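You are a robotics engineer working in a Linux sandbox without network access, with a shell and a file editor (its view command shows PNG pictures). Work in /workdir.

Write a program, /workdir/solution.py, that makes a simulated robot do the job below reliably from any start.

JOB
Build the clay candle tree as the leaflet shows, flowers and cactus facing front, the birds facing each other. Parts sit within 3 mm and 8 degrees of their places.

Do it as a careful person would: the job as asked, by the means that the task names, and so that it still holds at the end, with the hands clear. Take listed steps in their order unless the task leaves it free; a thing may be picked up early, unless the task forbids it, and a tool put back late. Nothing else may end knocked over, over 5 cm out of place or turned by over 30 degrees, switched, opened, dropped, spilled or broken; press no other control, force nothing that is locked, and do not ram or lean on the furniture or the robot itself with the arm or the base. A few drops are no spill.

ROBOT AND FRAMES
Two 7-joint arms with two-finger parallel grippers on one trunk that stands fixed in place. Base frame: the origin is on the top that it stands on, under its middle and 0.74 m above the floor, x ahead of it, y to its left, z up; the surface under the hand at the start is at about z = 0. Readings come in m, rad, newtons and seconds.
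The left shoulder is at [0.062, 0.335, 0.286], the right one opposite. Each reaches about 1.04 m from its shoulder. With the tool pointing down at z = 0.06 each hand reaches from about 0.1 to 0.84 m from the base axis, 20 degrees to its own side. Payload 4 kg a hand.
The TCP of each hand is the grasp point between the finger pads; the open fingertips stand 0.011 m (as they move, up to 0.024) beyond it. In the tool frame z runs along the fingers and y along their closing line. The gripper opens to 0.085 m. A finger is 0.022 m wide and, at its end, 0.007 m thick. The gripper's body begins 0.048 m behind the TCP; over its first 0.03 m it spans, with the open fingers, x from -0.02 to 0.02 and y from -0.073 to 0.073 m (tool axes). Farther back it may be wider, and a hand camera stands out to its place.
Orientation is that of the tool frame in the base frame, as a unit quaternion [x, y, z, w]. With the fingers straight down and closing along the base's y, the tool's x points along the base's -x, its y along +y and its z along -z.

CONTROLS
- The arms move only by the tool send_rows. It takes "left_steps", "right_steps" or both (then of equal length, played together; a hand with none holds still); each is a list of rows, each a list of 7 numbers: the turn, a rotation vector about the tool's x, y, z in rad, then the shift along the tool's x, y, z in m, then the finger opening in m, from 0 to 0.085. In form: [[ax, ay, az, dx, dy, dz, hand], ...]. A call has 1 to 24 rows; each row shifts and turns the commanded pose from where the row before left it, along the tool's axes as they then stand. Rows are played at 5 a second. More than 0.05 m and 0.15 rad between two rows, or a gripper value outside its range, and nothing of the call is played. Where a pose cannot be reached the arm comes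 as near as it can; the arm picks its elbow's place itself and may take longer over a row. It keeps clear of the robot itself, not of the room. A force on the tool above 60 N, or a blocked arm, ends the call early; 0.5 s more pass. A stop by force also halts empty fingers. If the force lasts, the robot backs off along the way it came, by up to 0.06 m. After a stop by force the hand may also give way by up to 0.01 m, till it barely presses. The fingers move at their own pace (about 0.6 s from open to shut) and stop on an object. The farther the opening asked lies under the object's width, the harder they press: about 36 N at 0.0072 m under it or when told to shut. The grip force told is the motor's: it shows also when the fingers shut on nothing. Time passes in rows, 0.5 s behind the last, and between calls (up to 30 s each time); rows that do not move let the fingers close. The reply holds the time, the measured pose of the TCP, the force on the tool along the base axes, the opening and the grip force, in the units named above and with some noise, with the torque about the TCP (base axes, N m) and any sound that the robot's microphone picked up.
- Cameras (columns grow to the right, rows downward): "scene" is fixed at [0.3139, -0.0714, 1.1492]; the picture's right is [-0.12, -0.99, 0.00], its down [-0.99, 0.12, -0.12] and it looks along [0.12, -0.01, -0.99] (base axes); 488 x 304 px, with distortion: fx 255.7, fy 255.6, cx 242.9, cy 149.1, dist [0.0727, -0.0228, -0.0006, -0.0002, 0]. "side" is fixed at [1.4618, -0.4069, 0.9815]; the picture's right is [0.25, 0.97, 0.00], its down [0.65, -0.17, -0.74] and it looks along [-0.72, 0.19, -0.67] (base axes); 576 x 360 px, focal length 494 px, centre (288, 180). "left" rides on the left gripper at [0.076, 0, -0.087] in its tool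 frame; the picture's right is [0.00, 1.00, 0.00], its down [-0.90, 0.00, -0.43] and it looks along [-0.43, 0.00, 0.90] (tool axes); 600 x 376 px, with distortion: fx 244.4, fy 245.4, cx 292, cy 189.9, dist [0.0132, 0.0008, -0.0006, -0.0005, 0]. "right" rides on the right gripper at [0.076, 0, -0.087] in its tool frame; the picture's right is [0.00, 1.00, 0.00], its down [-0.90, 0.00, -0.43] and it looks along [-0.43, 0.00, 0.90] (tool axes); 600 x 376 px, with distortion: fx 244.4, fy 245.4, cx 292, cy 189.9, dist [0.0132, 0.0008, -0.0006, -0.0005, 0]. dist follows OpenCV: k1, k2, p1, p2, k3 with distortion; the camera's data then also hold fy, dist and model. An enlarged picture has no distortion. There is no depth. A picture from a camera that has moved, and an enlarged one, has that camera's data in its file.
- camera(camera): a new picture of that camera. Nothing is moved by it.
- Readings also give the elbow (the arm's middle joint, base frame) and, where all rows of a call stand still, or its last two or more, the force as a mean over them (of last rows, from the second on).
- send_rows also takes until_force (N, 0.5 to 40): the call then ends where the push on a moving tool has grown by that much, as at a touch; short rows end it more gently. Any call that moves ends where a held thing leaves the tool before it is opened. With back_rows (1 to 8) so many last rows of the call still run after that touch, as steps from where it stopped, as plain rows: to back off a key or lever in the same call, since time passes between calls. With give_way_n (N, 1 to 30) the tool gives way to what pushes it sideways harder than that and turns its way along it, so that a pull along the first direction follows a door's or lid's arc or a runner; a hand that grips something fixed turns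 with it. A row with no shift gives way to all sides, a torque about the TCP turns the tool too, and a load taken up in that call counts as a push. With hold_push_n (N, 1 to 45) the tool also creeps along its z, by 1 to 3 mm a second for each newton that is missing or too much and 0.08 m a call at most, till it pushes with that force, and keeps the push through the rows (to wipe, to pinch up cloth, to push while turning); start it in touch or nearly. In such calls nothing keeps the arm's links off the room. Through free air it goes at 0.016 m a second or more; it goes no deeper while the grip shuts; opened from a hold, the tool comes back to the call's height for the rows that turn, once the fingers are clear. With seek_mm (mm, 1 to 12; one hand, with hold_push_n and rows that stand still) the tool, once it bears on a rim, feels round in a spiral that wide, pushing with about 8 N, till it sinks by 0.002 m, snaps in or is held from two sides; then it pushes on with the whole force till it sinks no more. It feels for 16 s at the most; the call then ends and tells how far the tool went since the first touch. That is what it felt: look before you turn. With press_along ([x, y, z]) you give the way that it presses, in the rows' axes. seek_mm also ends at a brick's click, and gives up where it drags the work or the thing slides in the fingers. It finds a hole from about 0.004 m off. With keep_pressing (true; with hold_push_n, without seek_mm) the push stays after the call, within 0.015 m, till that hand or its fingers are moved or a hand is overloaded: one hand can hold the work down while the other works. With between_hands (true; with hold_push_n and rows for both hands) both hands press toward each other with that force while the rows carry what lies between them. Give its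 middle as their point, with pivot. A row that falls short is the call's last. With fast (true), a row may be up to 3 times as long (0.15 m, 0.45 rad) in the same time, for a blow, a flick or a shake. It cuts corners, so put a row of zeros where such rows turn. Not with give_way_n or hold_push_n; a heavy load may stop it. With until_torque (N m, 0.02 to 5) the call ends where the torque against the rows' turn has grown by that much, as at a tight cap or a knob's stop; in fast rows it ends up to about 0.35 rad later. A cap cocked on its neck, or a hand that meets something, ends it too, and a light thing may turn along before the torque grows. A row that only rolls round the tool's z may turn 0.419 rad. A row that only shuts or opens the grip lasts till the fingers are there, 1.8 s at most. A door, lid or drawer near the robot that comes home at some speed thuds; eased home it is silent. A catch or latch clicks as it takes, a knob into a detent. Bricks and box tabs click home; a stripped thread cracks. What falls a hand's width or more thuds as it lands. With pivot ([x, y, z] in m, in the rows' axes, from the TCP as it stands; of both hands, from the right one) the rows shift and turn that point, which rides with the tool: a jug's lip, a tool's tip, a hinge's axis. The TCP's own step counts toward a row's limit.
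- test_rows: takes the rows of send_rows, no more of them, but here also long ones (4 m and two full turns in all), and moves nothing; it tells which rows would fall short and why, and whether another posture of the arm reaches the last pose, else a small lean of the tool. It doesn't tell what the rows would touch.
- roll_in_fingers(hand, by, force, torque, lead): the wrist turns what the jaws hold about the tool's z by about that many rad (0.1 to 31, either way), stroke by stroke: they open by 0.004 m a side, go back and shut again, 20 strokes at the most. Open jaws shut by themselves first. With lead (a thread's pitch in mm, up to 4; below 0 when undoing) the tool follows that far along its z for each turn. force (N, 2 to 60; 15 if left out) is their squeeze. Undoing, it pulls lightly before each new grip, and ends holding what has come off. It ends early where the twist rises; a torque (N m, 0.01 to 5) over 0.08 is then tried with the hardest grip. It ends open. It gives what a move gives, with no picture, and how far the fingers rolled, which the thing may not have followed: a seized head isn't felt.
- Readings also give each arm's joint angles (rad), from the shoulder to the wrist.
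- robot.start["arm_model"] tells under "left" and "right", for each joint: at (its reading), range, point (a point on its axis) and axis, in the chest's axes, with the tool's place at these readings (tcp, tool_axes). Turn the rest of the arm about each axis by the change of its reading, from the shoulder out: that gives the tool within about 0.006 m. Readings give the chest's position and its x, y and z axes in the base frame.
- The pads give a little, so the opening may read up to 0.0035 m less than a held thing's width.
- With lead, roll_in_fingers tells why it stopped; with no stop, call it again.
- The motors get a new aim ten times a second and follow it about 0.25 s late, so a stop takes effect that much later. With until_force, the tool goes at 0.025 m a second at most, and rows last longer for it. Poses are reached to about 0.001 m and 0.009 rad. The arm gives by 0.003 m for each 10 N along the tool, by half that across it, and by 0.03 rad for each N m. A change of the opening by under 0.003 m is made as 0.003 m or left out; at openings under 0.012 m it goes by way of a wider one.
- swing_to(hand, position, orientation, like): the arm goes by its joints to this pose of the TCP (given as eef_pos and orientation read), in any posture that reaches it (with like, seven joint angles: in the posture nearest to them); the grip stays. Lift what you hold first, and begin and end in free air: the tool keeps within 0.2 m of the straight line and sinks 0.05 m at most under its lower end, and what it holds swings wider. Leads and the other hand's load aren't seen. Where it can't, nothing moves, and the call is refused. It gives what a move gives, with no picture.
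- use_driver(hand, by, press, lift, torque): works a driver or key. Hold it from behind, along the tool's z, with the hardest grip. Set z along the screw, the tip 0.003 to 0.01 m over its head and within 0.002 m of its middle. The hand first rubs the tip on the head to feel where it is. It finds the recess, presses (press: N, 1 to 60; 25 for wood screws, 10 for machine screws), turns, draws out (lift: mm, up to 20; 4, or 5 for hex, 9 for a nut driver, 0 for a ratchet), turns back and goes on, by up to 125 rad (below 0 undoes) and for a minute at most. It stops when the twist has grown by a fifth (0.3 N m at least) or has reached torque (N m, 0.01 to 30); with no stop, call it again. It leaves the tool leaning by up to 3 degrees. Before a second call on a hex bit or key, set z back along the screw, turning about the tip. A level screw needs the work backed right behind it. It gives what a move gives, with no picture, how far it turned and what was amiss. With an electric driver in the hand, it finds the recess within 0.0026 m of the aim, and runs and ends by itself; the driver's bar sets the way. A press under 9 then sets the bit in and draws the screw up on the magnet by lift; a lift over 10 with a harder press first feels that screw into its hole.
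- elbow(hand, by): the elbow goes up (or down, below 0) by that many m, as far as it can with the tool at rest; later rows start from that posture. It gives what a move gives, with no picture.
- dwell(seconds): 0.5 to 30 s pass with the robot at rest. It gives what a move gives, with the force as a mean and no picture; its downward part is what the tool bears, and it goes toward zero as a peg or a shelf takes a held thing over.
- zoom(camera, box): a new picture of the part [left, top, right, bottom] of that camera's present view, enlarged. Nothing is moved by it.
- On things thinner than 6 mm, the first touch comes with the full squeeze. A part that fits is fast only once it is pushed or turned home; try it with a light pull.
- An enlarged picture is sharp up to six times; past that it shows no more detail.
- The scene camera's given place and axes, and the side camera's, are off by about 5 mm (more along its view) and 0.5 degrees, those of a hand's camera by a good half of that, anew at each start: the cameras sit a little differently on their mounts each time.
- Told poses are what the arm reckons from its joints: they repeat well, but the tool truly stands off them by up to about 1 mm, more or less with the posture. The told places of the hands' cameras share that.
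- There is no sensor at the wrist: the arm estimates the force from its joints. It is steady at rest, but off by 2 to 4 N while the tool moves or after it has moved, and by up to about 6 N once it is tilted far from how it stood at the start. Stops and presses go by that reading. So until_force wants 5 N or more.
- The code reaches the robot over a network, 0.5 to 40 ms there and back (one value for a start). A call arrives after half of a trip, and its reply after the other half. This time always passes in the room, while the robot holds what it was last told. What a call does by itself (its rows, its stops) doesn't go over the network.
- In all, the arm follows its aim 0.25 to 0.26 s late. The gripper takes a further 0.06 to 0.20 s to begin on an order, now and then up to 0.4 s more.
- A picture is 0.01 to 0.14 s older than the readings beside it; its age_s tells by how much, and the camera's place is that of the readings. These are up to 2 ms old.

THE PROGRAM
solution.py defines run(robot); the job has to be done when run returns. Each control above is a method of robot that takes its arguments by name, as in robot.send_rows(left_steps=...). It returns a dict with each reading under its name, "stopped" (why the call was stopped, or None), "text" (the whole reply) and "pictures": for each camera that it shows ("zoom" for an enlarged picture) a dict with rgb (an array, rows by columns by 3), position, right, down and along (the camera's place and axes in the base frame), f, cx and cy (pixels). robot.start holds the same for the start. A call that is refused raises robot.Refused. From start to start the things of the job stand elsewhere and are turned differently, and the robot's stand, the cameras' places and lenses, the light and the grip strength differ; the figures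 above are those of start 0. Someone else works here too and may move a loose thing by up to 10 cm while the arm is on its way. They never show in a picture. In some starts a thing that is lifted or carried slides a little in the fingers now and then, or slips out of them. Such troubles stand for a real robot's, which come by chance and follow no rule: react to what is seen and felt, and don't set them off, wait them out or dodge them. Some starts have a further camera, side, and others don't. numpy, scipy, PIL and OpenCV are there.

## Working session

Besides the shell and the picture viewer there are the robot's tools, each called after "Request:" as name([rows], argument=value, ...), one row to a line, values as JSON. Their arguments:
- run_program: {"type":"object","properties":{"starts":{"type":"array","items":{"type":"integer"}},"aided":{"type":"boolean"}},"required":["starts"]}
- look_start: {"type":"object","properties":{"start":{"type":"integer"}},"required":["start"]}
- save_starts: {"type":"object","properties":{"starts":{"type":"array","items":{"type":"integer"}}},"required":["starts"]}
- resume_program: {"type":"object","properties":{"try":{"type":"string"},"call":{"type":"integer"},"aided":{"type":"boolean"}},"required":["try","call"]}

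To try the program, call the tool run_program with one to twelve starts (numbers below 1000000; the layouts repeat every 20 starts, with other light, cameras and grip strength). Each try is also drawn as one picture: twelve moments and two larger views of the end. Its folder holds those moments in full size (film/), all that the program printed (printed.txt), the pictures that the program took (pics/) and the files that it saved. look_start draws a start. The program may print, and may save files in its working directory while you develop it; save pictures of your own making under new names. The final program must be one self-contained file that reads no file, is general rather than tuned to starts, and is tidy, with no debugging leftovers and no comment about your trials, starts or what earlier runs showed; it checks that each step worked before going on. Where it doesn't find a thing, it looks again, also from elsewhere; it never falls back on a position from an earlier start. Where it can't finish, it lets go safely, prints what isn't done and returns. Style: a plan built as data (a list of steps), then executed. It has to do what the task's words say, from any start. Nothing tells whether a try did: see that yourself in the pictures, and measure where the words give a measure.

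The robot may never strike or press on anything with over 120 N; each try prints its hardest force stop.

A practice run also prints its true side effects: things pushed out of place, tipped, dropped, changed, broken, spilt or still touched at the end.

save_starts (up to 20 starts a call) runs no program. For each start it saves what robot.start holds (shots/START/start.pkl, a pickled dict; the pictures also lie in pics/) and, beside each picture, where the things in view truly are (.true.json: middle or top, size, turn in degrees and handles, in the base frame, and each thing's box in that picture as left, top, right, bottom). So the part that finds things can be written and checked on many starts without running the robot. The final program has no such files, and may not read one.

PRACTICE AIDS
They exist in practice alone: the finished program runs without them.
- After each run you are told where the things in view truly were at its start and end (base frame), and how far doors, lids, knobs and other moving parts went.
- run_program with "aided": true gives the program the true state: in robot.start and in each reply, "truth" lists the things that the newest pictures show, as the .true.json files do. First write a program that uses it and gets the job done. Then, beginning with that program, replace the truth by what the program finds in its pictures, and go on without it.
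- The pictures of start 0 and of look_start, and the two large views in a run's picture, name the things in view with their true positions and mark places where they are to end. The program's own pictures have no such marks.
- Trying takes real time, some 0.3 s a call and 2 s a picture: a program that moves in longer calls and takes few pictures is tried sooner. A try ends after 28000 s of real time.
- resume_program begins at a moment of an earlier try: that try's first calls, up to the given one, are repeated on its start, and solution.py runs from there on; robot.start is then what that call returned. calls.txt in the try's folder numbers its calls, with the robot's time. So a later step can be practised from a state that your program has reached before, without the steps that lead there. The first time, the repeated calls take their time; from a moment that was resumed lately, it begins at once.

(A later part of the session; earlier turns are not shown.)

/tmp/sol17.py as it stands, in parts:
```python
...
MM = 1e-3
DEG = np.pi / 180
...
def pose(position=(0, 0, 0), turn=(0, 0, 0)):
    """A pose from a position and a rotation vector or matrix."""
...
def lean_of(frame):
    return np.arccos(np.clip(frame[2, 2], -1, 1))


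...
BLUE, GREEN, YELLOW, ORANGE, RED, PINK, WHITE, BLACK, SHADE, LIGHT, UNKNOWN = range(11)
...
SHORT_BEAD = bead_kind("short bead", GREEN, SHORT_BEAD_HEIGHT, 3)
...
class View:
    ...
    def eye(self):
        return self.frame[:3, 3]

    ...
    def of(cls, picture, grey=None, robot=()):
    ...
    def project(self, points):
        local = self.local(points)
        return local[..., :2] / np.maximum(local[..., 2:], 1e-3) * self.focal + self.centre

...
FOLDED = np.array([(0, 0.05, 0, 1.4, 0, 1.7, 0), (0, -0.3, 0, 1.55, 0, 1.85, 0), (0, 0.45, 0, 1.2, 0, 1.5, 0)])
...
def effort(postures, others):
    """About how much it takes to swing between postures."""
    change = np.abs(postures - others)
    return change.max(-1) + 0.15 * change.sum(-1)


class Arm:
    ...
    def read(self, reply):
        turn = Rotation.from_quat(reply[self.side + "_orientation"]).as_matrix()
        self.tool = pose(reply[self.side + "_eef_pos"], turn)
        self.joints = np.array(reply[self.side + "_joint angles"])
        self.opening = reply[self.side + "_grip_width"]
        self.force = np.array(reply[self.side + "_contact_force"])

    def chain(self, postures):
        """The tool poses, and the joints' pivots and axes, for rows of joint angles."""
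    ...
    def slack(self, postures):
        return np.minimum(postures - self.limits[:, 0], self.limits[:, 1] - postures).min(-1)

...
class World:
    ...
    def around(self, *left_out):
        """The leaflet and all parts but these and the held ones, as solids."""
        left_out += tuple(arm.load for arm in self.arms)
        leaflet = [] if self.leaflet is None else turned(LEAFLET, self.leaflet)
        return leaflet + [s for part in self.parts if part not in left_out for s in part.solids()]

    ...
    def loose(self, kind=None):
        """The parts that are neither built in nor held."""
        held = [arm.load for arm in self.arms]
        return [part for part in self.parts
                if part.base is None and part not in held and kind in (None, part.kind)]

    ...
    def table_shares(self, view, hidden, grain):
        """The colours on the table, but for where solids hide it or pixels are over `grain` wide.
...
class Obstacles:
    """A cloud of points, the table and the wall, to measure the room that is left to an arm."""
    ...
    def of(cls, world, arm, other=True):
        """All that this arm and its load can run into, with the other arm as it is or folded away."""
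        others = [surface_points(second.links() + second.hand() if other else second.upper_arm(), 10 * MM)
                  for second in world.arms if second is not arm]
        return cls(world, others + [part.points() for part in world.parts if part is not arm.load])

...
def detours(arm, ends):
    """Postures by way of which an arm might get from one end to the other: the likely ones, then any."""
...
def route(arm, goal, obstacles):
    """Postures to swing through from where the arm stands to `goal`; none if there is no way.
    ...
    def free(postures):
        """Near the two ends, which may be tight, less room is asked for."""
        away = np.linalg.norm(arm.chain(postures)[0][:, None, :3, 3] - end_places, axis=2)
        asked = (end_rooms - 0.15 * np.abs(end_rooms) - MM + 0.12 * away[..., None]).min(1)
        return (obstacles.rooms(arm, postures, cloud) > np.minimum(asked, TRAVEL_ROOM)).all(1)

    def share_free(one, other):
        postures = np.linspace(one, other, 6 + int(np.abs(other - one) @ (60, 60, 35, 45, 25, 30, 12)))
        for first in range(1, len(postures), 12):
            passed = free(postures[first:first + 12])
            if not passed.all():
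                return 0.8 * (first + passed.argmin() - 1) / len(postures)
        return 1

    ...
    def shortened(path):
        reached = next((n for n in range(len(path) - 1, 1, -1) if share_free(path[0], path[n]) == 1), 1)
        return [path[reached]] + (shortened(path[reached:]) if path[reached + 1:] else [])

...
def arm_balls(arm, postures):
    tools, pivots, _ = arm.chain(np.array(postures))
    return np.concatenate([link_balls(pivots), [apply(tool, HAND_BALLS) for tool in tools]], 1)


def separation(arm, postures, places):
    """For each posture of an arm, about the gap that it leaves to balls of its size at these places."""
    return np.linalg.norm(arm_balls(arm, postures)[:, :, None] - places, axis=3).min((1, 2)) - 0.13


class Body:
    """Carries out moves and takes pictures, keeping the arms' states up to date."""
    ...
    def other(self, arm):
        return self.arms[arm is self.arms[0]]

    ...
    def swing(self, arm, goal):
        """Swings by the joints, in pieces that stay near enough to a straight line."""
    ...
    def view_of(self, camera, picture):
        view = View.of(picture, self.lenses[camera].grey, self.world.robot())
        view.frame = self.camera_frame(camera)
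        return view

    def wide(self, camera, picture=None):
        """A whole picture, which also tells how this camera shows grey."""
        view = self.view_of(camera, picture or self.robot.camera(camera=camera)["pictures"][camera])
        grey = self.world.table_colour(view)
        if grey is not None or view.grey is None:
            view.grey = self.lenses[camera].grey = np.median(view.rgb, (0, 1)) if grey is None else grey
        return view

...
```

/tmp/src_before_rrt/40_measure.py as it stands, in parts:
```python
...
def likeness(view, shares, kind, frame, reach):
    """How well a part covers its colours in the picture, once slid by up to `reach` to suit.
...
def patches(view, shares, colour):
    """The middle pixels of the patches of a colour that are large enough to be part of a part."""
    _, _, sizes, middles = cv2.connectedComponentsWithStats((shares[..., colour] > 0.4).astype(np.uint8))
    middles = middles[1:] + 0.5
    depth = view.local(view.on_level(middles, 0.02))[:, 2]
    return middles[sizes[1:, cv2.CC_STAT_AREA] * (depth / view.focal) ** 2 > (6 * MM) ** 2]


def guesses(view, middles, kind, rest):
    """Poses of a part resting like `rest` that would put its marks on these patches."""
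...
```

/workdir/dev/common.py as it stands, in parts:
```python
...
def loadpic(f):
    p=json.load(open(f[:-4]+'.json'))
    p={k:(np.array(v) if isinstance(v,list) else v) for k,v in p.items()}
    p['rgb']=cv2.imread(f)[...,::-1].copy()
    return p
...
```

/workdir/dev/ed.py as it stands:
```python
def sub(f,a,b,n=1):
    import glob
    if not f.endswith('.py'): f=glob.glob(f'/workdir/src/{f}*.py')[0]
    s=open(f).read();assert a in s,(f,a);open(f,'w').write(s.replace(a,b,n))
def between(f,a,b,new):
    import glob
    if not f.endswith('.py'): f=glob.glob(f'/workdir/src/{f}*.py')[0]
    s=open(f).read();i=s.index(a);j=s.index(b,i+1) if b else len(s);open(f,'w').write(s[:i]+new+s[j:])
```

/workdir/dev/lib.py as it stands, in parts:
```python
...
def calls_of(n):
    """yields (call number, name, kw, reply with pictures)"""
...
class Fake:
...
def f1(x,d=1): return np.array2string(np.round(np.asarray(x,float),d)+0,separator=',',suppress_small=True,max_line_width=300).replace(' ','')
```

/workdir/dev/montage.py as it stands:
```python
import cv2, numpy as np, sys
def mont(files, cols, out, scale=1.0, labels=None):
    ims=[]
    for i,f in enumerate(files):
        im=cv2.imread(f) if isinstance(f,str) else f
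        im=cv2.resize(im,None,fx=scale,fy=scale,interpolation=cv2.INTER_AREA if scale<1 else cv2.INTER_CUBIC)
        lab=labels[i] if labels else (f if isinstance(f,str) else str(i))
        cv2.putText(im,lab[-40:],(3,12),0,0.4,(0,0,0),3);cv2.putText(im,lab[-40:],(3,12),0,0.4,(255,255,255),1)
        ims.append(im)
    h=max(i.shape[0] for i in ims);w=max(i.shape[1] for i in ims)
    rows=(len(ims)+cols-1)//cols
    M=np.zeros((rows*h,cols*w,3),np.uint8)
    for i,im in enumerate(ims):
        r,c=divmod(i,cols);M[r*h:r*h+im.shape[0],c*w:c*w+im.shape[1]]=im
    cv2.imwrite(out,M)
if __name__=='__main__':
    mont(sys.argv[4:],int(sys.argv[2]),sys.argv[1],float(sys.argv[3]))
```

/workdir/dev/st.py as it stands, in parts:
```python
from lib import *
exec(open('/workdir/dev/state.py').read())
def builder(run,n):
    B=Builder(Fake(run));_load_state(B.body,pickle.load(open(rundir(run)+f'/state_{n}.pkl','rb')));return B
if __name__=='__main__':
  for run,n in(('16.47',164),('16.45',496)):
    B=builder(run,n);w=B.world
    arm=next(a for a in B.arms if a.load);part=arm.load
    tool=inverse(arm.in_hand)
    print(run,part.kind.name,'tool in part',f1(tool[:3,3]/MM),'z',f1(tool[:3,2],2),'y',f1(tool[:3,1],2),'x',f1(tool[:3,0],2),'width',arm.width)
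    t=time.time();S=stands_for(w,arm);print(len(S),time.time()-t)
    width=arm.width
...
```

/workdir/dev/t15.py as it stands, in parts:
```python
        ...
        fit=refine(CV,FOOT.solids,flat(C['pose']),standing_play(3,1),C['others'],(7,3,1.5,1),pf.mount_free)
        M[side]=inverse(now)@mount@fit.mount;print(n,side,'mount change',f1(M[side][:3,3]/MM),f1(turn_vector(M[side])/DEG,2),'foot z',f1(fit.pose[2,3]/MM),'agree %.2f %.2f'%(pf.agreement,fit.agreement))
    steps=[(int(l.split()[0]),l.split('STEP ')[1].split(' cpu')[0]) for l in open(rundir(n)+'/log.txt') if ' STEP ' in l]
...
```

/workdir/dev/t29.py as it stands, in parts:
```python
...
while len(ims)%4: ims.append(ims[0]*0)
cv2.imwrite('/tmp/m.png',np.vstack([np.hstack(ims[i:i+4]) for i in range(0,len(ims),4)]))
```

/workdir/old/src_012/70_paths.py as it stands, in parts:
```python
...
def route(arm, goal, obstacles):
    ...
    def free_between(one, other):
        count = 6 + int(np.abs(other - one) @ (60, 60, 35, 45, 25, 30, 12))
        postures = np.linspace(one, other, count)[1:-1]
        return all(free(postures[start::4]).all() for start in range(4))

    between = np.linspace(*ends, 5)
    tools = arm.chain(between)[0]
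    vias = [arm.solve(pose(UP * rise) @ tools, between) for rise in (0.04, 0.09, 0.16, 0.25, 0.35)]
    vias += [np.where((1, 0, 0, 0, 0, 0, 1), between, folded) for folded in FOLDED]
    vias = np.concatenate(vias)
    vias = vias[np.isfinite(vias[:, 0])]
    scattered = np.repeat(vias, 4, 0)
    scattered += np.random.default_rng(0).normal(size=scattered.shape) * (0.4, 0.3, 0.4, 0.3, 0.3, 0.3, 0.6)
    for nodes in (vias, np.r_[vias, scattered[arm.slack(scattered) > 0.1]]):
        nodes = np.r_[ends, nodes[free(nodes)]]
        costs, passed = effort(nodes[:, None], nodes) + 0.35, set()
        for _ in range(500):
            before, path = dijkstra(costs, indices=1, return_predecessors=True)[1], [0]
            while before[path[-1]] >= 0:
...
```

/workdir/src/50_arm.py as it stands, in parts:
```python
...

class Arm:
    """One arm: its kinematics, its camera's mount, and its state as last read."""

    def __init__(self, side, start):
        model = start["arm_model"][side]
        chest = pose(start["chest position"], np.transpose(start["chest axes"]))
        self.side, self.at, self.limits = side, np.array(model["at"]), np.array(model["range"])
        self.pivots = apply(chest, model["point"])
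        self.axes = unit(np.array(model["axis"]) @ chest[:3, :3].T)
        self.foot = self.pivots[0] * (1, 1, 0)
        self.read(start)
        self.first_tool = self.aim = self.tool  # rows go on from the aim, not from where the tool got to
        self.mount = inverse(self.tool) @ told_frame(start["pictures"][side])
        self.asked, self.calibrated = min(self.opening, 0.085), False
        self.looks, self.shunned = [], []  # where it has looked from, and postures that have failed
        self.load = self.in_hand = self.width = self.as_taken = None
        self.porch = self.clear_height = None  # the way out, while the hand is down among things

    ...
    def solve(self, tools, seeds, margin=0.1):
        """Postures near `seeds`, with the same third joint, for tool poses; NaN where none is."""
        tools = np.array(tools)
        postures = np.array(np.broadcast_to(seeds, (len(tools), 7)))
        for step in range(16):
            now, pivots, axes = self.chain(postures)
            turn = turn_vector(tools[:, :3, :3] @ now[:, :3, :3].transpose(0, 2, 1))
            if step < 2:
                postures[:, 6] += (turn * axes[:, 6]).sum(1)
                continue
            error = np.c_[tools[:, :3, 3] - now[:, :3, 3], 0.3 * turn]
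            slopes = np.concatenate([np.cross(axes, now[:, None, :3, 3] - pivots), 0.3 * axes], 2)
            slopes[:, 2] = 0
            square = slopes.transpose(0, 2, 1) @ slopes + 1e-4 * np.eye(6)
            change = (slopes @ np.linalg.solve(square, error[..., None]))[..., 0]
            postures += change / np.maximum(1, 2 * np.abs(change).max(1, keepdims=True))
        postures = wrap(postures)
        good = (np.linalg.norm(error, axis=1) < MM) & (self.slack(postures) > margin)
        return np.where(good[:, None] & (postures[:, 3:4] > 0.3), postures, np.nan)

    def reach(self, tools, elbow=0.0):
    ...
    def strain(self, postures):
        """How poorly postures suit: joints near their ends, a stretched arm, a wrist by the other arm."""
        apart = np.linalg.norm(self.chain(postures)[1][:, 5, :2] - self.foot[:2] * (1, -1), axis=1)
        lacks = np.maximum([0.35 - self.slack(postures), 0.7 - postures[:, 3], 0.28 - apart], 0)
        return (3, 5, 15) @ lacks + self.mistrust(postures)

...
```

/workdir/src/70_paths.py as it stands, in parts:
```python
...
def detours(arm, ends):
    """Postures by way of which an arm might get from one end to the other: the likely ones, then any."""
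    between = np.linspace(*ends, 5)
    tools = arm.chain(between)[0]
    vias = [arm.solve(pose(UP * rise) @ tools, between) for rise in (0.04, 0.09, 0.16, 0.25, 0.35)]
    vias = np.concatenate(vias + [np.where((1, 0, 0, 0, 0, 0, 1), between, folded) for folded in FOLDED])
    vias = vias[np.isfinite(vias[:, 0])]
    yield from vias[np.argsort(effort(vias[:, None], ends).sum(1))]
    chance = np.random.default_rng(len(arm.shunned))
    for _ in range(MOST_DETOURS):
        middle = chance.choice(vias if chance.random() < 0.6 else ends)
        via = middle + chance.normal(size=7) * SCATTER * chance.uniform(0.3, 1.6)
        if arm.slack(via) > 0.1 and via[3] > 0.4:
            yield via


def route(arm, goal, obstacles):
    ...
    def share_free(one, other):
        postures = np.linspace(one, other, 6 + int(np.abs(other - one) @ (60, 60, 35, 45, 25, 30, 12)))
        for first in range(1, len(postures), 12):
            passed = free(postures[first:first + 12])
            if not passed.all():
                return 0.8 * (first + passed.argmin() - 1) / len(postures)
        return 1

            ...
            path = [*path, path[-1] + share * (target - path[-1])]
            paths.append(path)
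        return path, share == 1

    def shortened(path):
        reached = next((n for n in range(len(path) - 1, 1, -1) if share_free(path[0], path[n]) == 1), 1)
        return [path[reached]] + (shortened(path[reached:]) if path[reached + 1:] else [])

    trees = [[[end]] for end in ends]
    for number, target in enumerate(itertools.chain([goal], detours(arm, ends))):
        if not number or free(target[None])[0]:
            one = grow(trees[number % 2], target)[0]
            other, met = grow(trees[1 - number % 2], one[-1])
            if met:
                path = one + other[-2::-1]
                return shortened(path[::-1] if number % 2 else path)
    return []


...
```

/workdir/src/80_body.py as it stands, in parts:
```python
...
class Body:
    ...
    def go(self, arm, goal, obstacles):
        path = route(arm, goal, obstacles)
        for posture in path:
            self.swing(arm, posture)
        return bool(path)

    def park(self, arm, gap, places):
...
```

```bash
cd /workdir/dev; cat > a.py <<'EOF'
from lib import *
for r in sorted(glob.glob('/workdir/runs/01[2-7]_start*')):
    if 'REFUSED' not in open(r+'/log.txt').read(): continue
    n=str(int(r.split('/')[-1][:3]))+'.'+r.split('start')[-1]
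    b=Body(Fake(n));show=0
    for c,name,kw,rep in calls_of(n):
        if isinstance(rep,str):
            a=b.arms[kw['hand']=='right'];o=b.other(a);g=np.array(kw['like'])
            P=np.linspace(a.joints,g,15);T,pv,_=a.chain(P);way=T[:,:3,3];line=np.linspace(way[0],way[-1],15)
            print(n,c,a.side,f1(a.joints,2),'->',f1(g,2),f1(way[0]/MM,0),f1(way[-1]/MM,0),'sep %.0f'%(separation(a,P,arm_balls(o,[o.joints])[0]).min()/MM),'dev %.0f'%(np.linalg.norm(way-line,axis=1).max()/MM),rep[:40]);show=3
        elif 'left_eef_pos' in rep:
            for x in b.arms: x.read(rep)
            if show and name=='send_rows': print('      rows',len(kw[a.side+'_steps']),f1(a.joints,2),f1(a.tool[:3,3]/MM,0),f1(a.force,0),(rep['stopped'] or '')[:60]);show-=1
            else: show=0
print(f1(a.limits,2))
EOF
../py a.py | cut -c1-230
```

```text
14.26 101 right [1.45,0.03,0.59,1.81,0.11,1.72,-0.08] -> [1.21,0.98,0.,1.03,-0.5,1.36,-1.05] [209.,-200.,343.] [127.,265.,116.] sep -19 dev 48 it found no way there; nothing moved
      rows 24 [1.42,0.58,0.43,1.38,-0.3,1.54,-0.55] [196.,82.,237.] [0.,0.,0.] 
      rows 19 [1.35,0.99,0.33,1.03,-0.74,1.46,-0.92] [129.,262.,118.] [0.,0.,1.] 
      rows 1 [1.35,0.99,0.33,1.04,-0.74,1.46,-0.92] [129.,262.,118.] [0.,0.,1.] 
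14.32 53 right [-1.36,0.45,0.06,2.26,0.26,0.92,0.26] -> [-0.59,0.05,0.,1.4,0.,1.7,0.03] [21.,-513.,111.] [335.,-513.,434.] sep 357 dev 99 it found no way there; nothing moved
      rows 24 [-1.,0.2,-0.15,1.7,0.12,1.43,0.06] [246.,-597.,296.] [0.,1.,0.] 
      rows 13 [-0.83,0.06,-0.26,1.39,0.02,1.7,0.] [336.,-513.,435.] [-2.,2.,0.] 
14.32 214 right [-0.87,0.2,0.07,2.11,-0.09,1.26,1.19] -> [-1.87,0.7,0.,2.34,-0.2,0.97,-0.03] [192.,-467.,206.] [89.,-416.,95.] sep 499 dev 31 it found no way there; nothing moved
      rows 24 [-1.16,0.48,0.37,2.24,-0.25,1.14,0.72] [118.,-460.,134.] [1.,2.,3.] 
      rows 21 [-1.42,0.76,0.61,2.35,-0.45,1.11,0.44] [89.,-417.,96.] [-1.,1.,3.] 
14.32 219 right [-1.95,0.05,0.04,1.4,0.,1.7,-0.02] -> [-1.99,0.7,0.,2.35,-0.23,0.96,-0.03] [-72.,-633.,435.] [86.,-417.,95.] sep 491 dev 94 it found no way there; nothing moved
      rows 24 [-1.98,0.47,0.01,2.02,-0.15,1.22,-0.03] [12.,-547.,151.] [-1.,2.,3.] 
      rows 13 [-1.98,0.7,0.01,2.35,-0.23,0.96,-0.02] [85.,-418.,95.] [-3.,3.,3.] 
      rows 1 [-1.98,0.7,0.01,2.35,-0.23,0.96,-0.02] [85.,-418.,95.] [-2.,3.,3.] 
14.32 230 right [-1.3,0.04,0.07,1.41,0.,1.7,-0.89] -> [-1.55,0.78,0.6,2.37,-0.48,1.1,-2.73] [129.,-652.,434.] [86.,-417.,95.] sep 491 dev 86 it found no way there; nothing moved
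      rows 24 [-1.43,0.3,0.2,1.75,-0.16,1.48,-1.56] [94.,-622.,257.] [-2.,2.,3.] 
      rows 24 [-1.47,0.57,0.46,2.09,-0.35,1.27,-2.2] [76.,-518.,137.] [-1.,1.,2.] 
      rows 19 [-1.5,0.8,0.67,2.37,-0.5,1.13,-2.67] [86.,-418.,95.] [-2.,-1.,3.] 
14.32 238 right [-1.5,0.8,0.67,2.37,-0.5,1.13,-2.67] -> [-1.55,0.77,0.6,2.37,-0.48,1.1,-2.72] [86.,-418.,95.] [87.,-416.,95.] sep 593 dev 0 it found no way there; nothing moved
      rows 7 [-1.5,0.8,0.67,2.37,-0.5,1.13,-2.67] [86.,-418.,95.] [-2.,-1.,3.] 
      rows 1 [-1.5,0.8,0.67,2.37,-0.5,1.13,-2.67] [86.,-418.,95.] [-2.,-1.,3.] 
      rows 1 [-1.5,0.8,0.67,2.37,-0.51,1.13,-2.67] [86.,-418.,95.] [-2.,0.,3.] 
14.32 244 right [-1.5,0.8,0.67,2.37,-0.51,1.13,-2.67] -> [-1.55,0.77,0.6,2.37,-0.48,1.1,-2.72] [86.,-418.,95.] [87.,-416.,95.] sep 594 dev 0 it found no way there; nothing moved
      rows 7 [-1.5,0.8,0.67,2.37,-0.51,1.13,-2.66] [86.,-417.,95.] [-2.,1.,2.] 
      rows 1 [-1.5,0.8,0.67,2.37,-0.51,1.13,-2.66] [86.,-417.,95.] [-2.,1.,2.] 
      rows 1 [-1.5,0.8,0.67,2.37,-0.51,1.13,-2.66] [86.,-417.,95.] [-2.,1.,2.] 
14.32 250 right [-1.5,0.8,0.67,2.37,-0.51,1.13,-2.66] -> [-1.55,0.77,0.6,2.37,-0.48,1.1,-2.72] [87.,-417.,95.] [87.,-416.,95.] sep 594 dev 0 it found no way there; nothing moved
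      rows 7 [-1.5,0.8,0.67,2.37,-0.51,1.13,-2.66] [86.,-417.,95.] [-2.,1.,2.] 
      rows 1 [-1.5,0.8,0.67,2.37,-0.51,1.13,-2.66] [86.,-417.,95.] [-2.,1.,2.] 
      rows 1 [-1.5,0.8,0.67,2.37,-0.51,1.13,-2.66] [86.,-417.,95.] [-2.,1.,2.] 
14.32 256 right [-1.5,0.8,0.67,2.37,-0.51,1.13,-2.66] -> [-1.55,0.77,0.6,2.37,-0.48,1.1,-2.72] [87.,-417.,95.] [87.,-416.,95.] sep 594 dev 0 it found no way there; nothing moved
      rows 7 [-1.5,0.8,0.67,2.37,-0.51,1.13,-2.66] [86.,-417.,95.] [-2.,1.,2.] 
      rows 1 [-1.5,0.8,0.67,2.37,-0.51,1.13,-2.66] [86.,-417.,95.] [-2.,1.,2.] 
      rows 1 [-1.5,0.8,0.67,2.37,-0.51,1.13,-2.66] [86.,-417.,95.] [-2.,1.,2.] 
14.32 262 right [-1.5,0.8,0.67,2.37,-0.51,1.13,-2.66] -> [-1.55,0.77,0.6,2.37,-0.48,1.1,-2.72] [87.,-417.,95.] [87.,-416.,95.] sep 594 dev 0 it found no way there; nothing moved
      rows 7 [-1.5,0.8,0.67,2.37,-0.51,1.13,-2.66] [86.,-417.,95.] [-2.,1.,2.] 
      rows 1 [-1.5,0.8,0.67,2.37,-0.51,1.13,-2.66] [86.,-417.,95.] [-2.,1.,2.] 
      rows 4 [-1.5,0.81,0.67,2.37,-0.52,1.12,-2.66] [86.,-417.,92.] [-2.,2.,2.] 
14.38 53 left [0.6,0.46,-0.07,2.24,-1.68,0.21,-1.01] -> [0.75,0.26,-0.04,1.82,-0.84,0.96,-1.22] [376.,-9.,110.] [247.,-127.,309.] sep 179 dev 64 it found no way there; nothing moved
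      rows 24 [0.63,0.32,-0.15,1.93,-1.04,0.73,-1.19] [286.,-140.,272.] [1.,0.,-1.] 
      rows 9 [0.67,0.26,-0.14,1.82,-0.81,0.93,-1.25] [247.,-127.,309.] [0.,-1.,0.] 
14.38 526 left [0.36,0.31,-0.04,0.94,0.06,1.89,0.6] -> [1.35,0.91,0.,0.34,0.09,1.92,1.3] [462.,183.,478.] [223.,-271.,335.] sep -8 dev 85 it found no way there; nothing moved
      rows 24 [0.9,0.69,-0.26,0.57,0.24,1.91,0.96] [391.,-120.,405.] [0.,-1.,-1.] 
      rows 15 [1.29,0.92,-0.3,0.33,0.34,1.93,1.24] [227.,-269.,337.] [-1.,0.,0.] Traceback (most recent call last):
  File "/workdir/dev/a.py", line 3, in <module>
    if 'REFUSED' not in open(r+'/log.txt').read(): continue
                        ~~~~^^^^^^^^^^^^^^
FileNotFoundError: [Errno 2] No such file or directory: '/workdir/runs/015_start32/log.txt'
```

```bash
cd /workdir/dev; sed -i 's/01\[2-7\]_start/01[67]_start/' a.py; ../py a.py | cut -c1-230
```

```text
16.58 125 left [1.12,0.94,0.13,0.75,-0.09,1.32,-0.08] -> [1.34,0.98,0.,0.82,0.,1.34,0.1] [392.,-279.,188.] [209.,-307.,137.] sep -6 dev 7 it found no way there; nothing moved
      rows 11 [1.34,0.98,0.02,0.82,-0.02,1.34,0.1] [214.,-307.,138.] [-1.,-1.,-1.] 
      rows 3 [1.34,0.98,0.02,0.82,-0.02,1.34,0.1] [214.,-307.,139.] [-1.,-1.,-1.] 
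      rows 3 [1.34,0.98,0.02,0.82,-0.02,1.34,0.1] [214.,-307.,139.] [-1.,-1.,-1.] 
17.67 243 left [1.3,0.25,0.1,1.67,-0.06,0.29,-0.43] -> [0.96,-0.14,0.16,1.49,-0.84,-0.21,-2.] [285.,-278.,403.] [476.,-16.,877.] sep 82 dev 76 it found no way there; nothing moved
      rows 24 [1.22,0.08,0.2,1.6,-0.52,0.08,-1.] [388.,-233.,622.] [0.,1.,-3.] 
      rows 24 [1.02,0.12,0.26,1.58,-0.65,-0.03,-1.4] [540.,-140.,635.] [50.,17.,-10.] stopped in row 14 (left hand): the force on the tool passed 
17.68 357 left [2.49,0.05,-0.12,1.4,0.01,1.7,2.46] -> [1.88,-0.64,-0.76,1.07,0.18,1.8,1.4] [-223.,161.,435.] [-153.,331.,678.] sep 482 dev 54 it found no way there; nothing moved
      rows 24 [2.5,-0.29,-0.36,1.22,0.26,1.78,1.71] [-172.,214.,603.] [0.,0.,1.] 
      rows 19 [2.06,-0.51,-0.96,1.06,0.44,1.87,1.17] [-154.,332.,678.] [0.,0.,2.] 
[[-3.05,3.05],
[-2.2,2.2],
[-3.05,3.05],
[0.03,2.53],
[-3.05,3.05],
[-2.04,2.04],
[-3.05,3.05]]
```

```bash
cd /workdir/dev; pkill -f sim.py; cat > /tmp/p.py <<'EOF'
from ed import *
sub('50','''        return np.where(good[:, None] & (postures[:, 3:4] > 0.3), postures, np.nan)
''','''        return np.where((good & (bend_of(postures) > 0.28))[:, None], postures, np.nan)
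''')
sub('50','''class Arm:
''','''def bend_of(postures):
    """The lesser of the bends at the elbow and at the wrist; a stretched arm cannot be steered well."""
    return postures[..., [3, 5]].min(-1)


class Arm:
''')
sub('50','0.7 - postures[:, 3], 0.28','0.7 - bend_of(postures), 0.28')
sub('70','''        if arm.slack(via) > 0.1 and via[3] > 0.4:
''','''        tool = arm.chain(via[None])[0][0]
        if arm.slack(via) > 0.1 and bend_of(via) > 0.4 and via[1] > -0.35 and tool[2, 3] < 0.55 and tool[2, 2] < 0:
''')
between('70','    def shortened(path):','    trees = [[[end]]','''    def tautened(path):
        """Leaves out the corners of a path, or pulls them in, as far as it stays free."""
        for share in (1, 1, 0.5, 0.5, 1):
            for n in range(len(path) - 2, 0, -1):
                corner = path[n] + share * ((path[n - 1] + path[n + 1]) / 2 - path[n])
                if share_free(corner, path[n - 1]) == 1 and share_free(corner, path[n + 1]) == 1:
                    path[n:n + 1] = [corner] * (share < 1)
        return path

''')
sub('70','''    trees = [[[end]] for end in ends]
    for number, target in enumerate(itertools.chain([goal], detours(arm, ends))):
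        if not number or free(target[None])[0]:
''','''    if share_free(*ends) == 1:
        return [goal]
    trees = [[[end]] for end in ends]
    for number, target in enumerate(detours(arm, ends)):
        if free(target[None])[0]:
''')
sub('70','''                path = one + other[-2::-1]
                return shortened(path[::-1] if number % 2 else path)
''','''                path = tautened(one + other[-2::-1])
                return path[-2::-1] if number % 2 else path[1:]
''')
sub('70','''        postures = np.linspace(one, other, 6 + int(np.abs(other - one) @ (60, 60, 35, 45, 25, 30, 12)))
        for first in range(1, len(postures), 12):
            passed = free(postures[first:first + 12])
            if not passed.all():
                return 0.8 * (first + passed.argmin() - 1) / len(postures)
''','''        postures = np.linspace(one, other, 6 + int(np.abs(other - one) @ (60, 60, 35, 45, 25, 30, 12)))
        for first in range(0, len(postures), 12):
            passed = free(postures[first:first + 12])
            if not passed.all():
                return 0.8 * max(first + passed.argmin() - 1, 0) / len(postures)
''')
EOF
../py /tmp/p.py; cat > rt.py <<'EOF'
from st import *
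for run,n in(('16.54',98),('16.51',389),('16.52',427),('16.55',91),('16.58',132),('16.59',225),('16.59',534)):
    B=builder(run,n);w=B.world
    arm=next(a for a in B.arms if a.shunned);o=B.body.other(arm);goal=arm.shunned[-1]
    for other in(True,False)[run=='16.58':]:
        ob=Obstacles.of(w,arm,other);out=[]
        for k in range(3):
            arm.shunned=[goal]*k;t=time.time();r=route(arm,goal,ob)
            out.append('%d/%.1f/z%.0f/%.1fs'%(len(r),sum(effort(a,b) for a,b in zip([arm.joints]+r,r)),arm.chain(np.array(r+[goal]))[0][:,2,3].max()/MM,time.time()-t))
        print(run,n,'%.1f'%effort(arm.joints,goal),other,*out,flush=True)
EOF
../py rt.py
```

```text
16.54 98 2.3 True 3/2.5/z184/2.7s 3/2.8/z291/2.5s 4/3.9/z335/4.8s
16.54 98 2.3 False 2/2.8/z349/2.3s 4/3.0/z434/3.2s 4/2.9/z434/2.0s
16.51 389 1.6 True 3/2.5/z318/2.1s 3/2.2/z318/2.5s 3/2.4/z314/2.3s
16.51 389 1.6 False 3/2.5/z318/1.8s 3/2.2/z318/2.4s 4/2.3/z376/2.1s
16.52 427 1.4 True 0/0.0/z299/26.6s 3/2.7/z299/7.0s 3/3.6/z451/21.2s
16.52 427 1.4 False 0/0.0/z299/26.9s 3/3.4/z430/16.4s 3/3.6/z451/21.9s
16.55 91 2.6 True 3/3.2/z417/2.7s 3/3.3/z456/1.5s 3/3.6/z547/2.0s
16.55 91 2.6 False 2/5.3/z474/1.3s 3/3.3/z463/1.6s 2/3.5/z542/0.7s
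16.58 132 1.0 False 4/2.9/z434/2.1s 4/3.1/z434/3.7s 4/3.2/z434/3.7s
16.59 225 1.8 True 3/3.0/z467/6.8s 3/2.6/z444/1.6s 3/2.5/z492/5.3s
16.59 225 1.8 False 3/3.0/z467/6.7s 3/2.6/z444/1.5s 3/2.5/z492/5.3s
16.59 534 1.2 True 4/3.2/z475/7.4s 4/2.6/z478/6.9s 3/3.0/z433/4.1s
16.59 534 1.2 False 4/3.2/z475/6.6s 4/2.6/z478/7.4s 3/3.2/z433/4.0s
```

```bash
cd /workdir/dev; cat > /tmp/p.py <<'EOF'
from ed import *
sub('70','bend_of(via) > 0.4 and','bend_of(via) > 0.3 and')
sub('70','''    vias = np.concatenate(vias + [np.where((1, 0, 0, 0, 0, 0, 1), between, folded) for folded in FOLDED])
''','''    vias += [np.where((1, 0, 0, 0, 0, 0, 1), between, folded) for folded in FOLDED]
    vias = np.concatenate(vias + [arm.trail[-6:]])
''')
sub('50','''        self.looks, self.shunned = [], []  # where it has looked from, and postures that have failed
''','''        self.looks, self.shunned = [], []  # where it has looked from, and postures that have failed
        self.trail = [self.joints]
''')
sub('80','''        for posture in path:
            self.swing(arm, posture)
''','''        for posture in path:
            self.swing(arm, posture)
            arm.trail.append(posture)
''')
EOF
../py /tmp/p.py; cat ../src/40_measure.py | sed -n 95,182p; awk '$1>=325 && $1<=345' ../runs/017_start67/log.txt | grep "notice\|fit short bead" | cut -c1-200;  awk '$1>=336 && $1<=345' ../runs/017_start62/log.txt | grep "notice\|fit short bead" | cut -c1-200; grep "grip . 0 ->" ../runs/016_start55/log.txt | sed -n 5,6p
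```

```text
    spilt = sum(shares_at(around, colour) for colour in np.unique(colours[vivid]))
    scores = agreeing / (np.maximum(expected, 0.6 * vivid.sum()) + spilt)
    white = colours == WHITE
    if white.sum() > vivid.sum():
        intruding = shares_at(white, kind.colour) / vivid.sum()
        light = shares_at(white, LIGHT) / (white.sum() - shares_at(white, UNKNOWN) + 1)
        scores = scores * ramp(light, 0, 0.4) + 0.1 - 0.5 * intruding
    best = (scores - 0.2 * np.linalg.norm(slides, axis=1)).argmax()
    return Match(scores[best], expected[len(slides) // 2] / vivid.sum(), shifted(frame, slides[best]))


def patches(view, shares, colour):
    """The middle pixels of the patches of a colour that are large enough to be part of a part."""
    _, _, sizes, middles = cv2.connectedComponentsWithStats((shares[..., colour] > 0.4).astype(np.uint8))
    middles = middles[1:] + 0.5
    depth = view.local(view.on_level(middles, 0.02))[:, 2]
    return middles[sizes[1:, cv2.CC_STAT_AREA] * (depth / view.focal) ** 2 > (6 * MM) ** 2]


def guesses(view, middles, kind, rest):
    """Poses of a part resting like `rest` that would put its marks on these patches."""
    marks = apply(rest, kind.marks)
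    spots = np.array([view.on_level(middles, mark[2]) for mark in marks])

    def frame_for(turn, mark, spot):
        return shifted(yawed(turn) @ rest, spot - apply(yawed(turn), mark))

    if len(marks) == 1:
        count = 16 if kind is BIRD or 0.1 < lean_of(rest) < 3 else 8 if kind.symmetry == 2 else 1
        return [frame_for(turn * np.pi / 8, marks[0], spot) for spot in spots[0] for turn in range(count)]
    frames = []
    for one, other in itertools.combinations(range(len(marks)), 2):
        span = (marks[other] - marks[one]) @ (1, 1j, 0)
        spans = (spots[other] - spots[one][:, None]) @ (1, 1j, 0)
        for first, second in np.argwhere(np.abs(np.abs(spans) - abs(span)) < 0.01) if abs(span) > 0.14 else []:
            frames.append(frame_for(np.angle(spans[first, second] / span), (marks[one] + marks[other]) / 2,
                                    (spots[one, first] + spots[other, second]) / 2))
    misses = [np.linalg.norm(spots - apply(frame, marks)[:, None], axis=2).min(1) for frame in frames]
    return [frames[number] for number in np.argsort([np.minimum(miss, 0.015).sum() for miss in misses])[:12]]


def keyed_turn(views, kind, frame):
    """Turns a part whose outline is round till its dark keys lie on dark spots of the views."""
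    frames = [frame @ yawed(turn) for turn in np.arange(-np.pi, np.pi, 2 * DEG) / kind.symmetry]
    keys = np.array([apply(candidate, kind.keys) for candidate in frames])
    return frames[sum(view.sample(view.project(keys)).sum((1, 2)) for view in views).argmin()]


def grain_of(view, blur):
    """The direction of the edges in a picture, as doubled angles; of length 1 where they are plain."""
    tone = cv2.GaussianBlur(np.sqrt(view.rgb / view.grey).astype(np.float32), (0, 0), blur)
    down, right = np.gradient(tone * blur, axis=(0, 1))
    xx, yy, xy = ((a * b).sum(2) for a, b in ((right, right), (down, down), (right, down)))
    return np.dstack([xx - yy, 2 * xy]) / (xx + yy + 0.015 ** 2)[..., None]


def slide_between(before, now, solids, centre, free):
    """How a part has moved before a hand's camera: the twist about `centre` that carries its
    edges in one view onto those in the other, and how alike they then are.

    The solids stand as in `before`, and `free` says how they may move.
    """
    now = View(before.frame, now.focal, now.centre, now.size, now.rgb, now.grey)
    depth, which = render(before, solids + before.robot)
    own = (which >= 0) & (which < len(solids))
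    scale = before.focal / np.median(depth[own]) * MM
    rim = np.ones((int(scale) + 3,) * 2)
    depth = cv2.erode(np.where(own, depth, 9), rim)
    usable = (depth < 9) & ~before.blank() & (cv2.dilate(np.uint8(which >= len(solids)), rim) == 0)
    chance, best = np.random.default_rng(0), np.zeros((1, len(free)))
    middle, spread = best[0], 1.5 * np.eye(len(free))
    for blur in (0.8, 0.5, 0.3, 0.15):
        old, new = (grain_of(view, max(blur * scale, 1)) for view in (before, now))
        rows, columns = np.nonzero(usable & (np.linalg.norm(old, axis=2) > 0.6))
        rows, columns = (numbers[::len(rows) // 700 + 1] for numbers in (rows, columns))
        if len(rows) < 20:
            return np.zeros(6), 0
        points = before.eye + before.rays(np.c_[columns, rows] + 0.5) * depth[rows, columns, None]
        for _ in range(4):
            states = np.r_[best[:3], 0 * best[:1], chance.multivariate_normal(middle, spread, 300)]
            twists = (states @ free)[:, None]
            moved = points + twists[..., :3] + np.cross(twists[..., 3:], points - centre)
            likeness = ((now.sample(now.project(moved), new) * old[rows, columns]).sum((1, 2))
                        / (old[rows, columns] ** 2).sum())
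            order = np.argsort(SLIDE_COST * np.abs(states).sum(1) - likeness)[:25]
            best = states[order]
            middle, spread = best[:8].mean(0), 1.3 * np.cov(best.T) + 1e-3 * np.eye(len(free))
    return best[0] @ free, likeness[order[0]]
 332  560.0   notice +short_bead[147,-94]0.60L
 336  566.4   fit short bead 1 agree 0.59 moved [-0.2,0.3,-1.2][-0.6,1.5,-1.1] at [145.8,-87.,18.4] yaw -24.0 lean 90.6
 340  572.0   fit short bead 1 agree 0.34 moved [-0.5,0.2,-1.2][-11.2,3.1,-2.1] at [144.9,-87.9,18.3] yaw -26.9 lean 101.7
 345  577.5   fit short bead 1 agree 0.67 moved [-0.3,0.3,-0.1][-7.5,-0.7,1.5] at [145.5,-87.,18.2] yaw -23.5 lean 98.1
 338  565.4   notice +short_bead[149,259]0.60L
 149  282.8   grip l 0 -> 0.0335 drift [-0.,-0.1,0.1][0.,0.,0.]
 171  320.7   grip l 0 -> 0.02 drift [0.,0.1,0.1][0.,0.,0.]
```

```bash
cd /workdir/dev; sed -n 1,94p ../src/40_measure.py; cat > a.py <<'EOF'
from st import *
ims=[]
for run,n,c0,at in(('17.67',325,332,(146,-86)),('17.62',336,338,(149,273))):
    B=builder(run,n);w=B.world
    for c,name,kw,rep in calls_of(run):
        if isinstance(rep,str): continue
        if 'left_eef_pos' in rep:
            for a in B.arms: a.read(rep)
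        if c==c0: break
    pic=loadpic(rep['file']);v=B.body.wide(kw['camera'],pic) if name=='camera' else B.body.view_of(kw['camera'],pic)
    shares=w.table_shares(v,w.around(*w.loose()),2.6*MM);mid=patches(v,shares,GREEN);p=v.project(np.array([*at,11])*MM);mid=mid[np.linalg.norm(mid-p,axis=1)<40]
    print(name,v.focal,f1(v.eye/MM),mid,p)
    for rest in [np.eye(4)]+SHORT_BEAD.falls:
        m=max((likeness(v,shares,SHORT_BEAD,f,.006) for f in guesses(v,mid,SHORT_BEAD,rest)),key=lambda m:m.score);print('  ',round(lean_of(rest)/DEG),'%.2f %.2f'%m[:2],f1(m.pose[:3,3]/MM))
    x,y=p.astype(int);im=np.pad(v.rgb,((40,40),(40,40),(0,0)))[y:y+80,x:x+80];ims.append(cv2.resize(im[...,::-1].astype(np.uint8),None,fx=5,fy=5))
cv2.imwrite('/tmp/m.png',np.hstack(ims))
EOF
../py a.py
```

```text
# ---------------------------------------------------------------- measuring

def freedom(frame, shifts, turns):
    """Rows of (shift, turn) in the base frame: likely errors (mm, degrees) along frame's axes."""
    rows = np.diag(np.r_[np.multiply(shifts, MM), np.multiply(turns, DEG)])
    return (rows @ np.kron(np.eye(2), frame[:3, :3].T))[rows.any(1)]


def nudged(frame, twist):
    return pose(frame[:3, 3] + twist[:3], pose(turn=twist[3:])[:3, :3] @ frame[:3, :3])


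FIXED = np.zeros((0, 6))
SLIDE_COST = 0.015
Fit = namedtuple("Fit", "pose agreement mount mount_free")


def refine(views, solids, guess, free, others=(), reaches=(4, 2, 1), mount_free=FIXED):
    """Moves a part from `guess` till its outline lies on the edges in the views.

    `free` says how the part may be off, and `mount_free` how the camera may be. Edges are
    sought within each of `reaches` (mm) in turn. The result tells what share of the outline
    agrees with the pictures, and how the camera may still be off.
    """
    count = len(free)
    state = np.zeros(count + len(mount_free) + 1)

    def standing():
        mount = nudged(np.eye(4), state[count:-1] @ mount_free)
        return nudged(guess, state[:count] @ free), mount

    for reach in reaches:
        frame, mount = standing()
        drawn = [(view, outline(view.moved(mount), turned(solids, frame), others)) for view in views]
        drawn = [(view, edges, apply(inverse(frame), edges.points)) for view, edges in drawn if edges]
        for _ in range(3):
            frame, mount = standing()
            normal, pull, agreeing = np.eye(len(state)), -state, np.full(2, (0, 1e-9))
            for view, edges, points in drawn:
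                view, points = view.moved(mount), apply(frame, points)
                local = view.local(points)
                scale = view.focal / np.median(local[:, 2]) * MM
                span = max(2, int(reach * scale))
                offset, plain = find_edges(view, edges, view.project(points), span, int(2.5 + 0.4 * scale))
                slope = np.c_[edges.normals, -(edges.normals * local[:, :2]).sum(1) / local[:, 2]]
                slope *= view.focal / local[:, 2:]
                in_base = slope @ view.frame[:3, :3].T
                by_part = np.c_[in_base, np.cross(points - frame[:3, 3], in_base)] @ free.T
                by_mount = -np.c_[slope, np.cross(local, slope)] @ mount_free.T
                noise = np.hypot(0.5, 0.15 * scale)
                rows = np.c_[by_part, by_mount, np.full(len(points), noise)]
                offset = offset - state[-1] * noise
                weight = plain / (1 + (offset / (span / 3 + 0.3)) ** 2)
                weight *= min(edges.length / 15, 50) / len(points) / noise ** 2
                normal += (rows * weight[:, None]).T @ rows
                pull += rows.T @ (weight * offset)
                close = (plain > 0.3) & (np.abs(offset) < np.hypot(1, 0.5 * scale))
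                agreeing += np.multiply(edges.length, (close.mean(), 1))
            state += np.linalg.solve(normal, pull)
    frame, mount = standing()
    doubt = np.linalg.cholesky(np.linalg.inv(normal)[count:-1, count:-1])
    return Fit(frame, agreeing[0] / agreeing[1], mount, doubt.T @ mount_free)


Match = namedtuple("Match", "score visible pose")


def likeness(view, shares, kind, frame, reach):
    """How well a part covers its colours in the picture, once slid by up to `reach` to suit.

    The UNKNOWN share marks the pixels that tell nothing.
    """
    solids = turned(kind.solids, frame)
    window = view.window(corners_of(solids), 900 + len(kind.points) // 2, whole=True)
    if window is None:
        return Match(0, 0, frame)
    colours = np.array([solid.colour for solid in solids] + [UNKNOWN])[render(window, solids)[1]]
    vivid, body = colours < WHITE, colours != UNKNOWN
    around = (cv2.dilate(body.astype(np.uint8), np.ones((7, 7))) > 0) & ~body
    if not vivid.any():
        return Match(0, 0, frame)
    slides = grid(*[np.linspace(-reach, reach, 9)] * 2, [0])
    middle = apply(frame, kind.marks.mean(0))
    moves = view.project(middle + slides) - view.project(middle)

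    def shares_at(mask, channel):
        pixels = view.project(window.eye + window.rays(np.argwhere(mask)[:, ::-1] + 0.5))
        x, y = np.clip(pixels + moves[:, None], 0, view.size - 1).astype(int).transpose(2, 0, 1)
        return shares[y, x, channel].sum(1)

    expected = vivid.sum() - shares_at(vivid, UNKNOWN)
    agreeing = shares_at(vivid, colours[vivid])
camera 244.4 [345.6,38.6,355.8] [[296.80434783 163.9701087 ]] [296.70235101 163.46609397]
   0 0.79 1.00 [145.2,-86.7,0.]
   90 0.83 1.00 [145.5,-94.,18.8]
camera 244.4 [312.2,117.6,353.9] [[296.30821918 157.79315068]] [295.06748521 156.10880236]
   0 0.74 1.00 [145.2,272.4,0.]
   90 0.78 1.00 [148.9,259.3,18.8]
```

View /tmp/m.png

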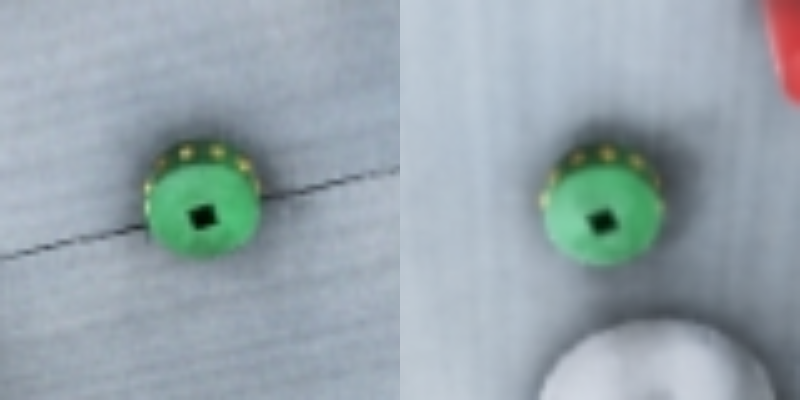

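```bash
cd /workdir; ls; wc -l src/*.py; cat build.sh; ls dev
```

```text
build.sh
dev
old
pics
py
runs
shots
solution.py
src
start0
    97 src/00_head.py
    77 src/10_solids.py
   244 src/20_kit.py
   224 src/30_view.py
   182 src/40_measure.py
   127 src/50_arm.py
   285 src/60_world.py
   310 src/70_paths.py
   185 src/80_body.py
   239 src/85_survey.py
   311 src/90_builder.py
  2281 total
#!/bin/bash
# build.sh [final] [extra python appended]
cd /workdir
cat src/*.py > solution.py
if [ "$1" != final ]; then cat dev/hooks.py >> solution.py; [ -n "$1" ] && printf '\n%s\n' "$1" >> solution.py; fi
python3 -c "exec(open('solution.py').read())" && wc -l solution.py
a.py
acc.py
acc2.py
b.pkl
bundle.py
common.py
drop.py
e1.py
e2.py
e3.py
e4.py
e5.py
ed.py
grip2.py
hooks.py
ikfit.py
layouts.pkl
lib.py
lint.py
m1.png
m2.png
m3.png
montage.py
o1.txt
o2.txt
ov_003_006.png
ov_003_007.png
ov_003_008.png
ov_003_010.png
ov_003_011.png
ov_003_012.png
ov_003_014.png
ov_003_015.png
ov_003_016.png
ov_003_019.png
ov_003_020.png
ov_003_021.png
ov_004_008.png
ov_004_013.png
ov_004_018.png
ov_004_023.png
ov_004_028.png
ov_004_033.png
ov_004_038.png
ov_004_043.png
ov_004_048.png
ov_004_055.png
ov_004_060.png
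ov_004_064.png
ov_004_069.png
ov_004_074.png
ov_004_079.png
ov_004_084.png
ov_004_089.png
ov_004_093.png
ov_004_098.png
ov_004_102.png
ov_004_107.png
ov_006_039.png
ov_006_044.png
ref.png
replay.py
rt.py
shapes_fit.py
shapes_t.py
sim.py
slides.py
st.py
state.py
sum.py
t1.py
t10.py
t11.py
t12.py
t13.py
t14.py
t14s.py
t15.py
t16.py
t17.py
t18.py
t19.py
t2.py
t20.py
t21.py
t22.py
t23.py
t24.py
t25.py
t26.py
t27.py
t28.py
t29.py
t3.py
t4.py
t5.py
t6.py
t7.py
t8.py
t9.py
top.py
tr.py
x_base.py
```

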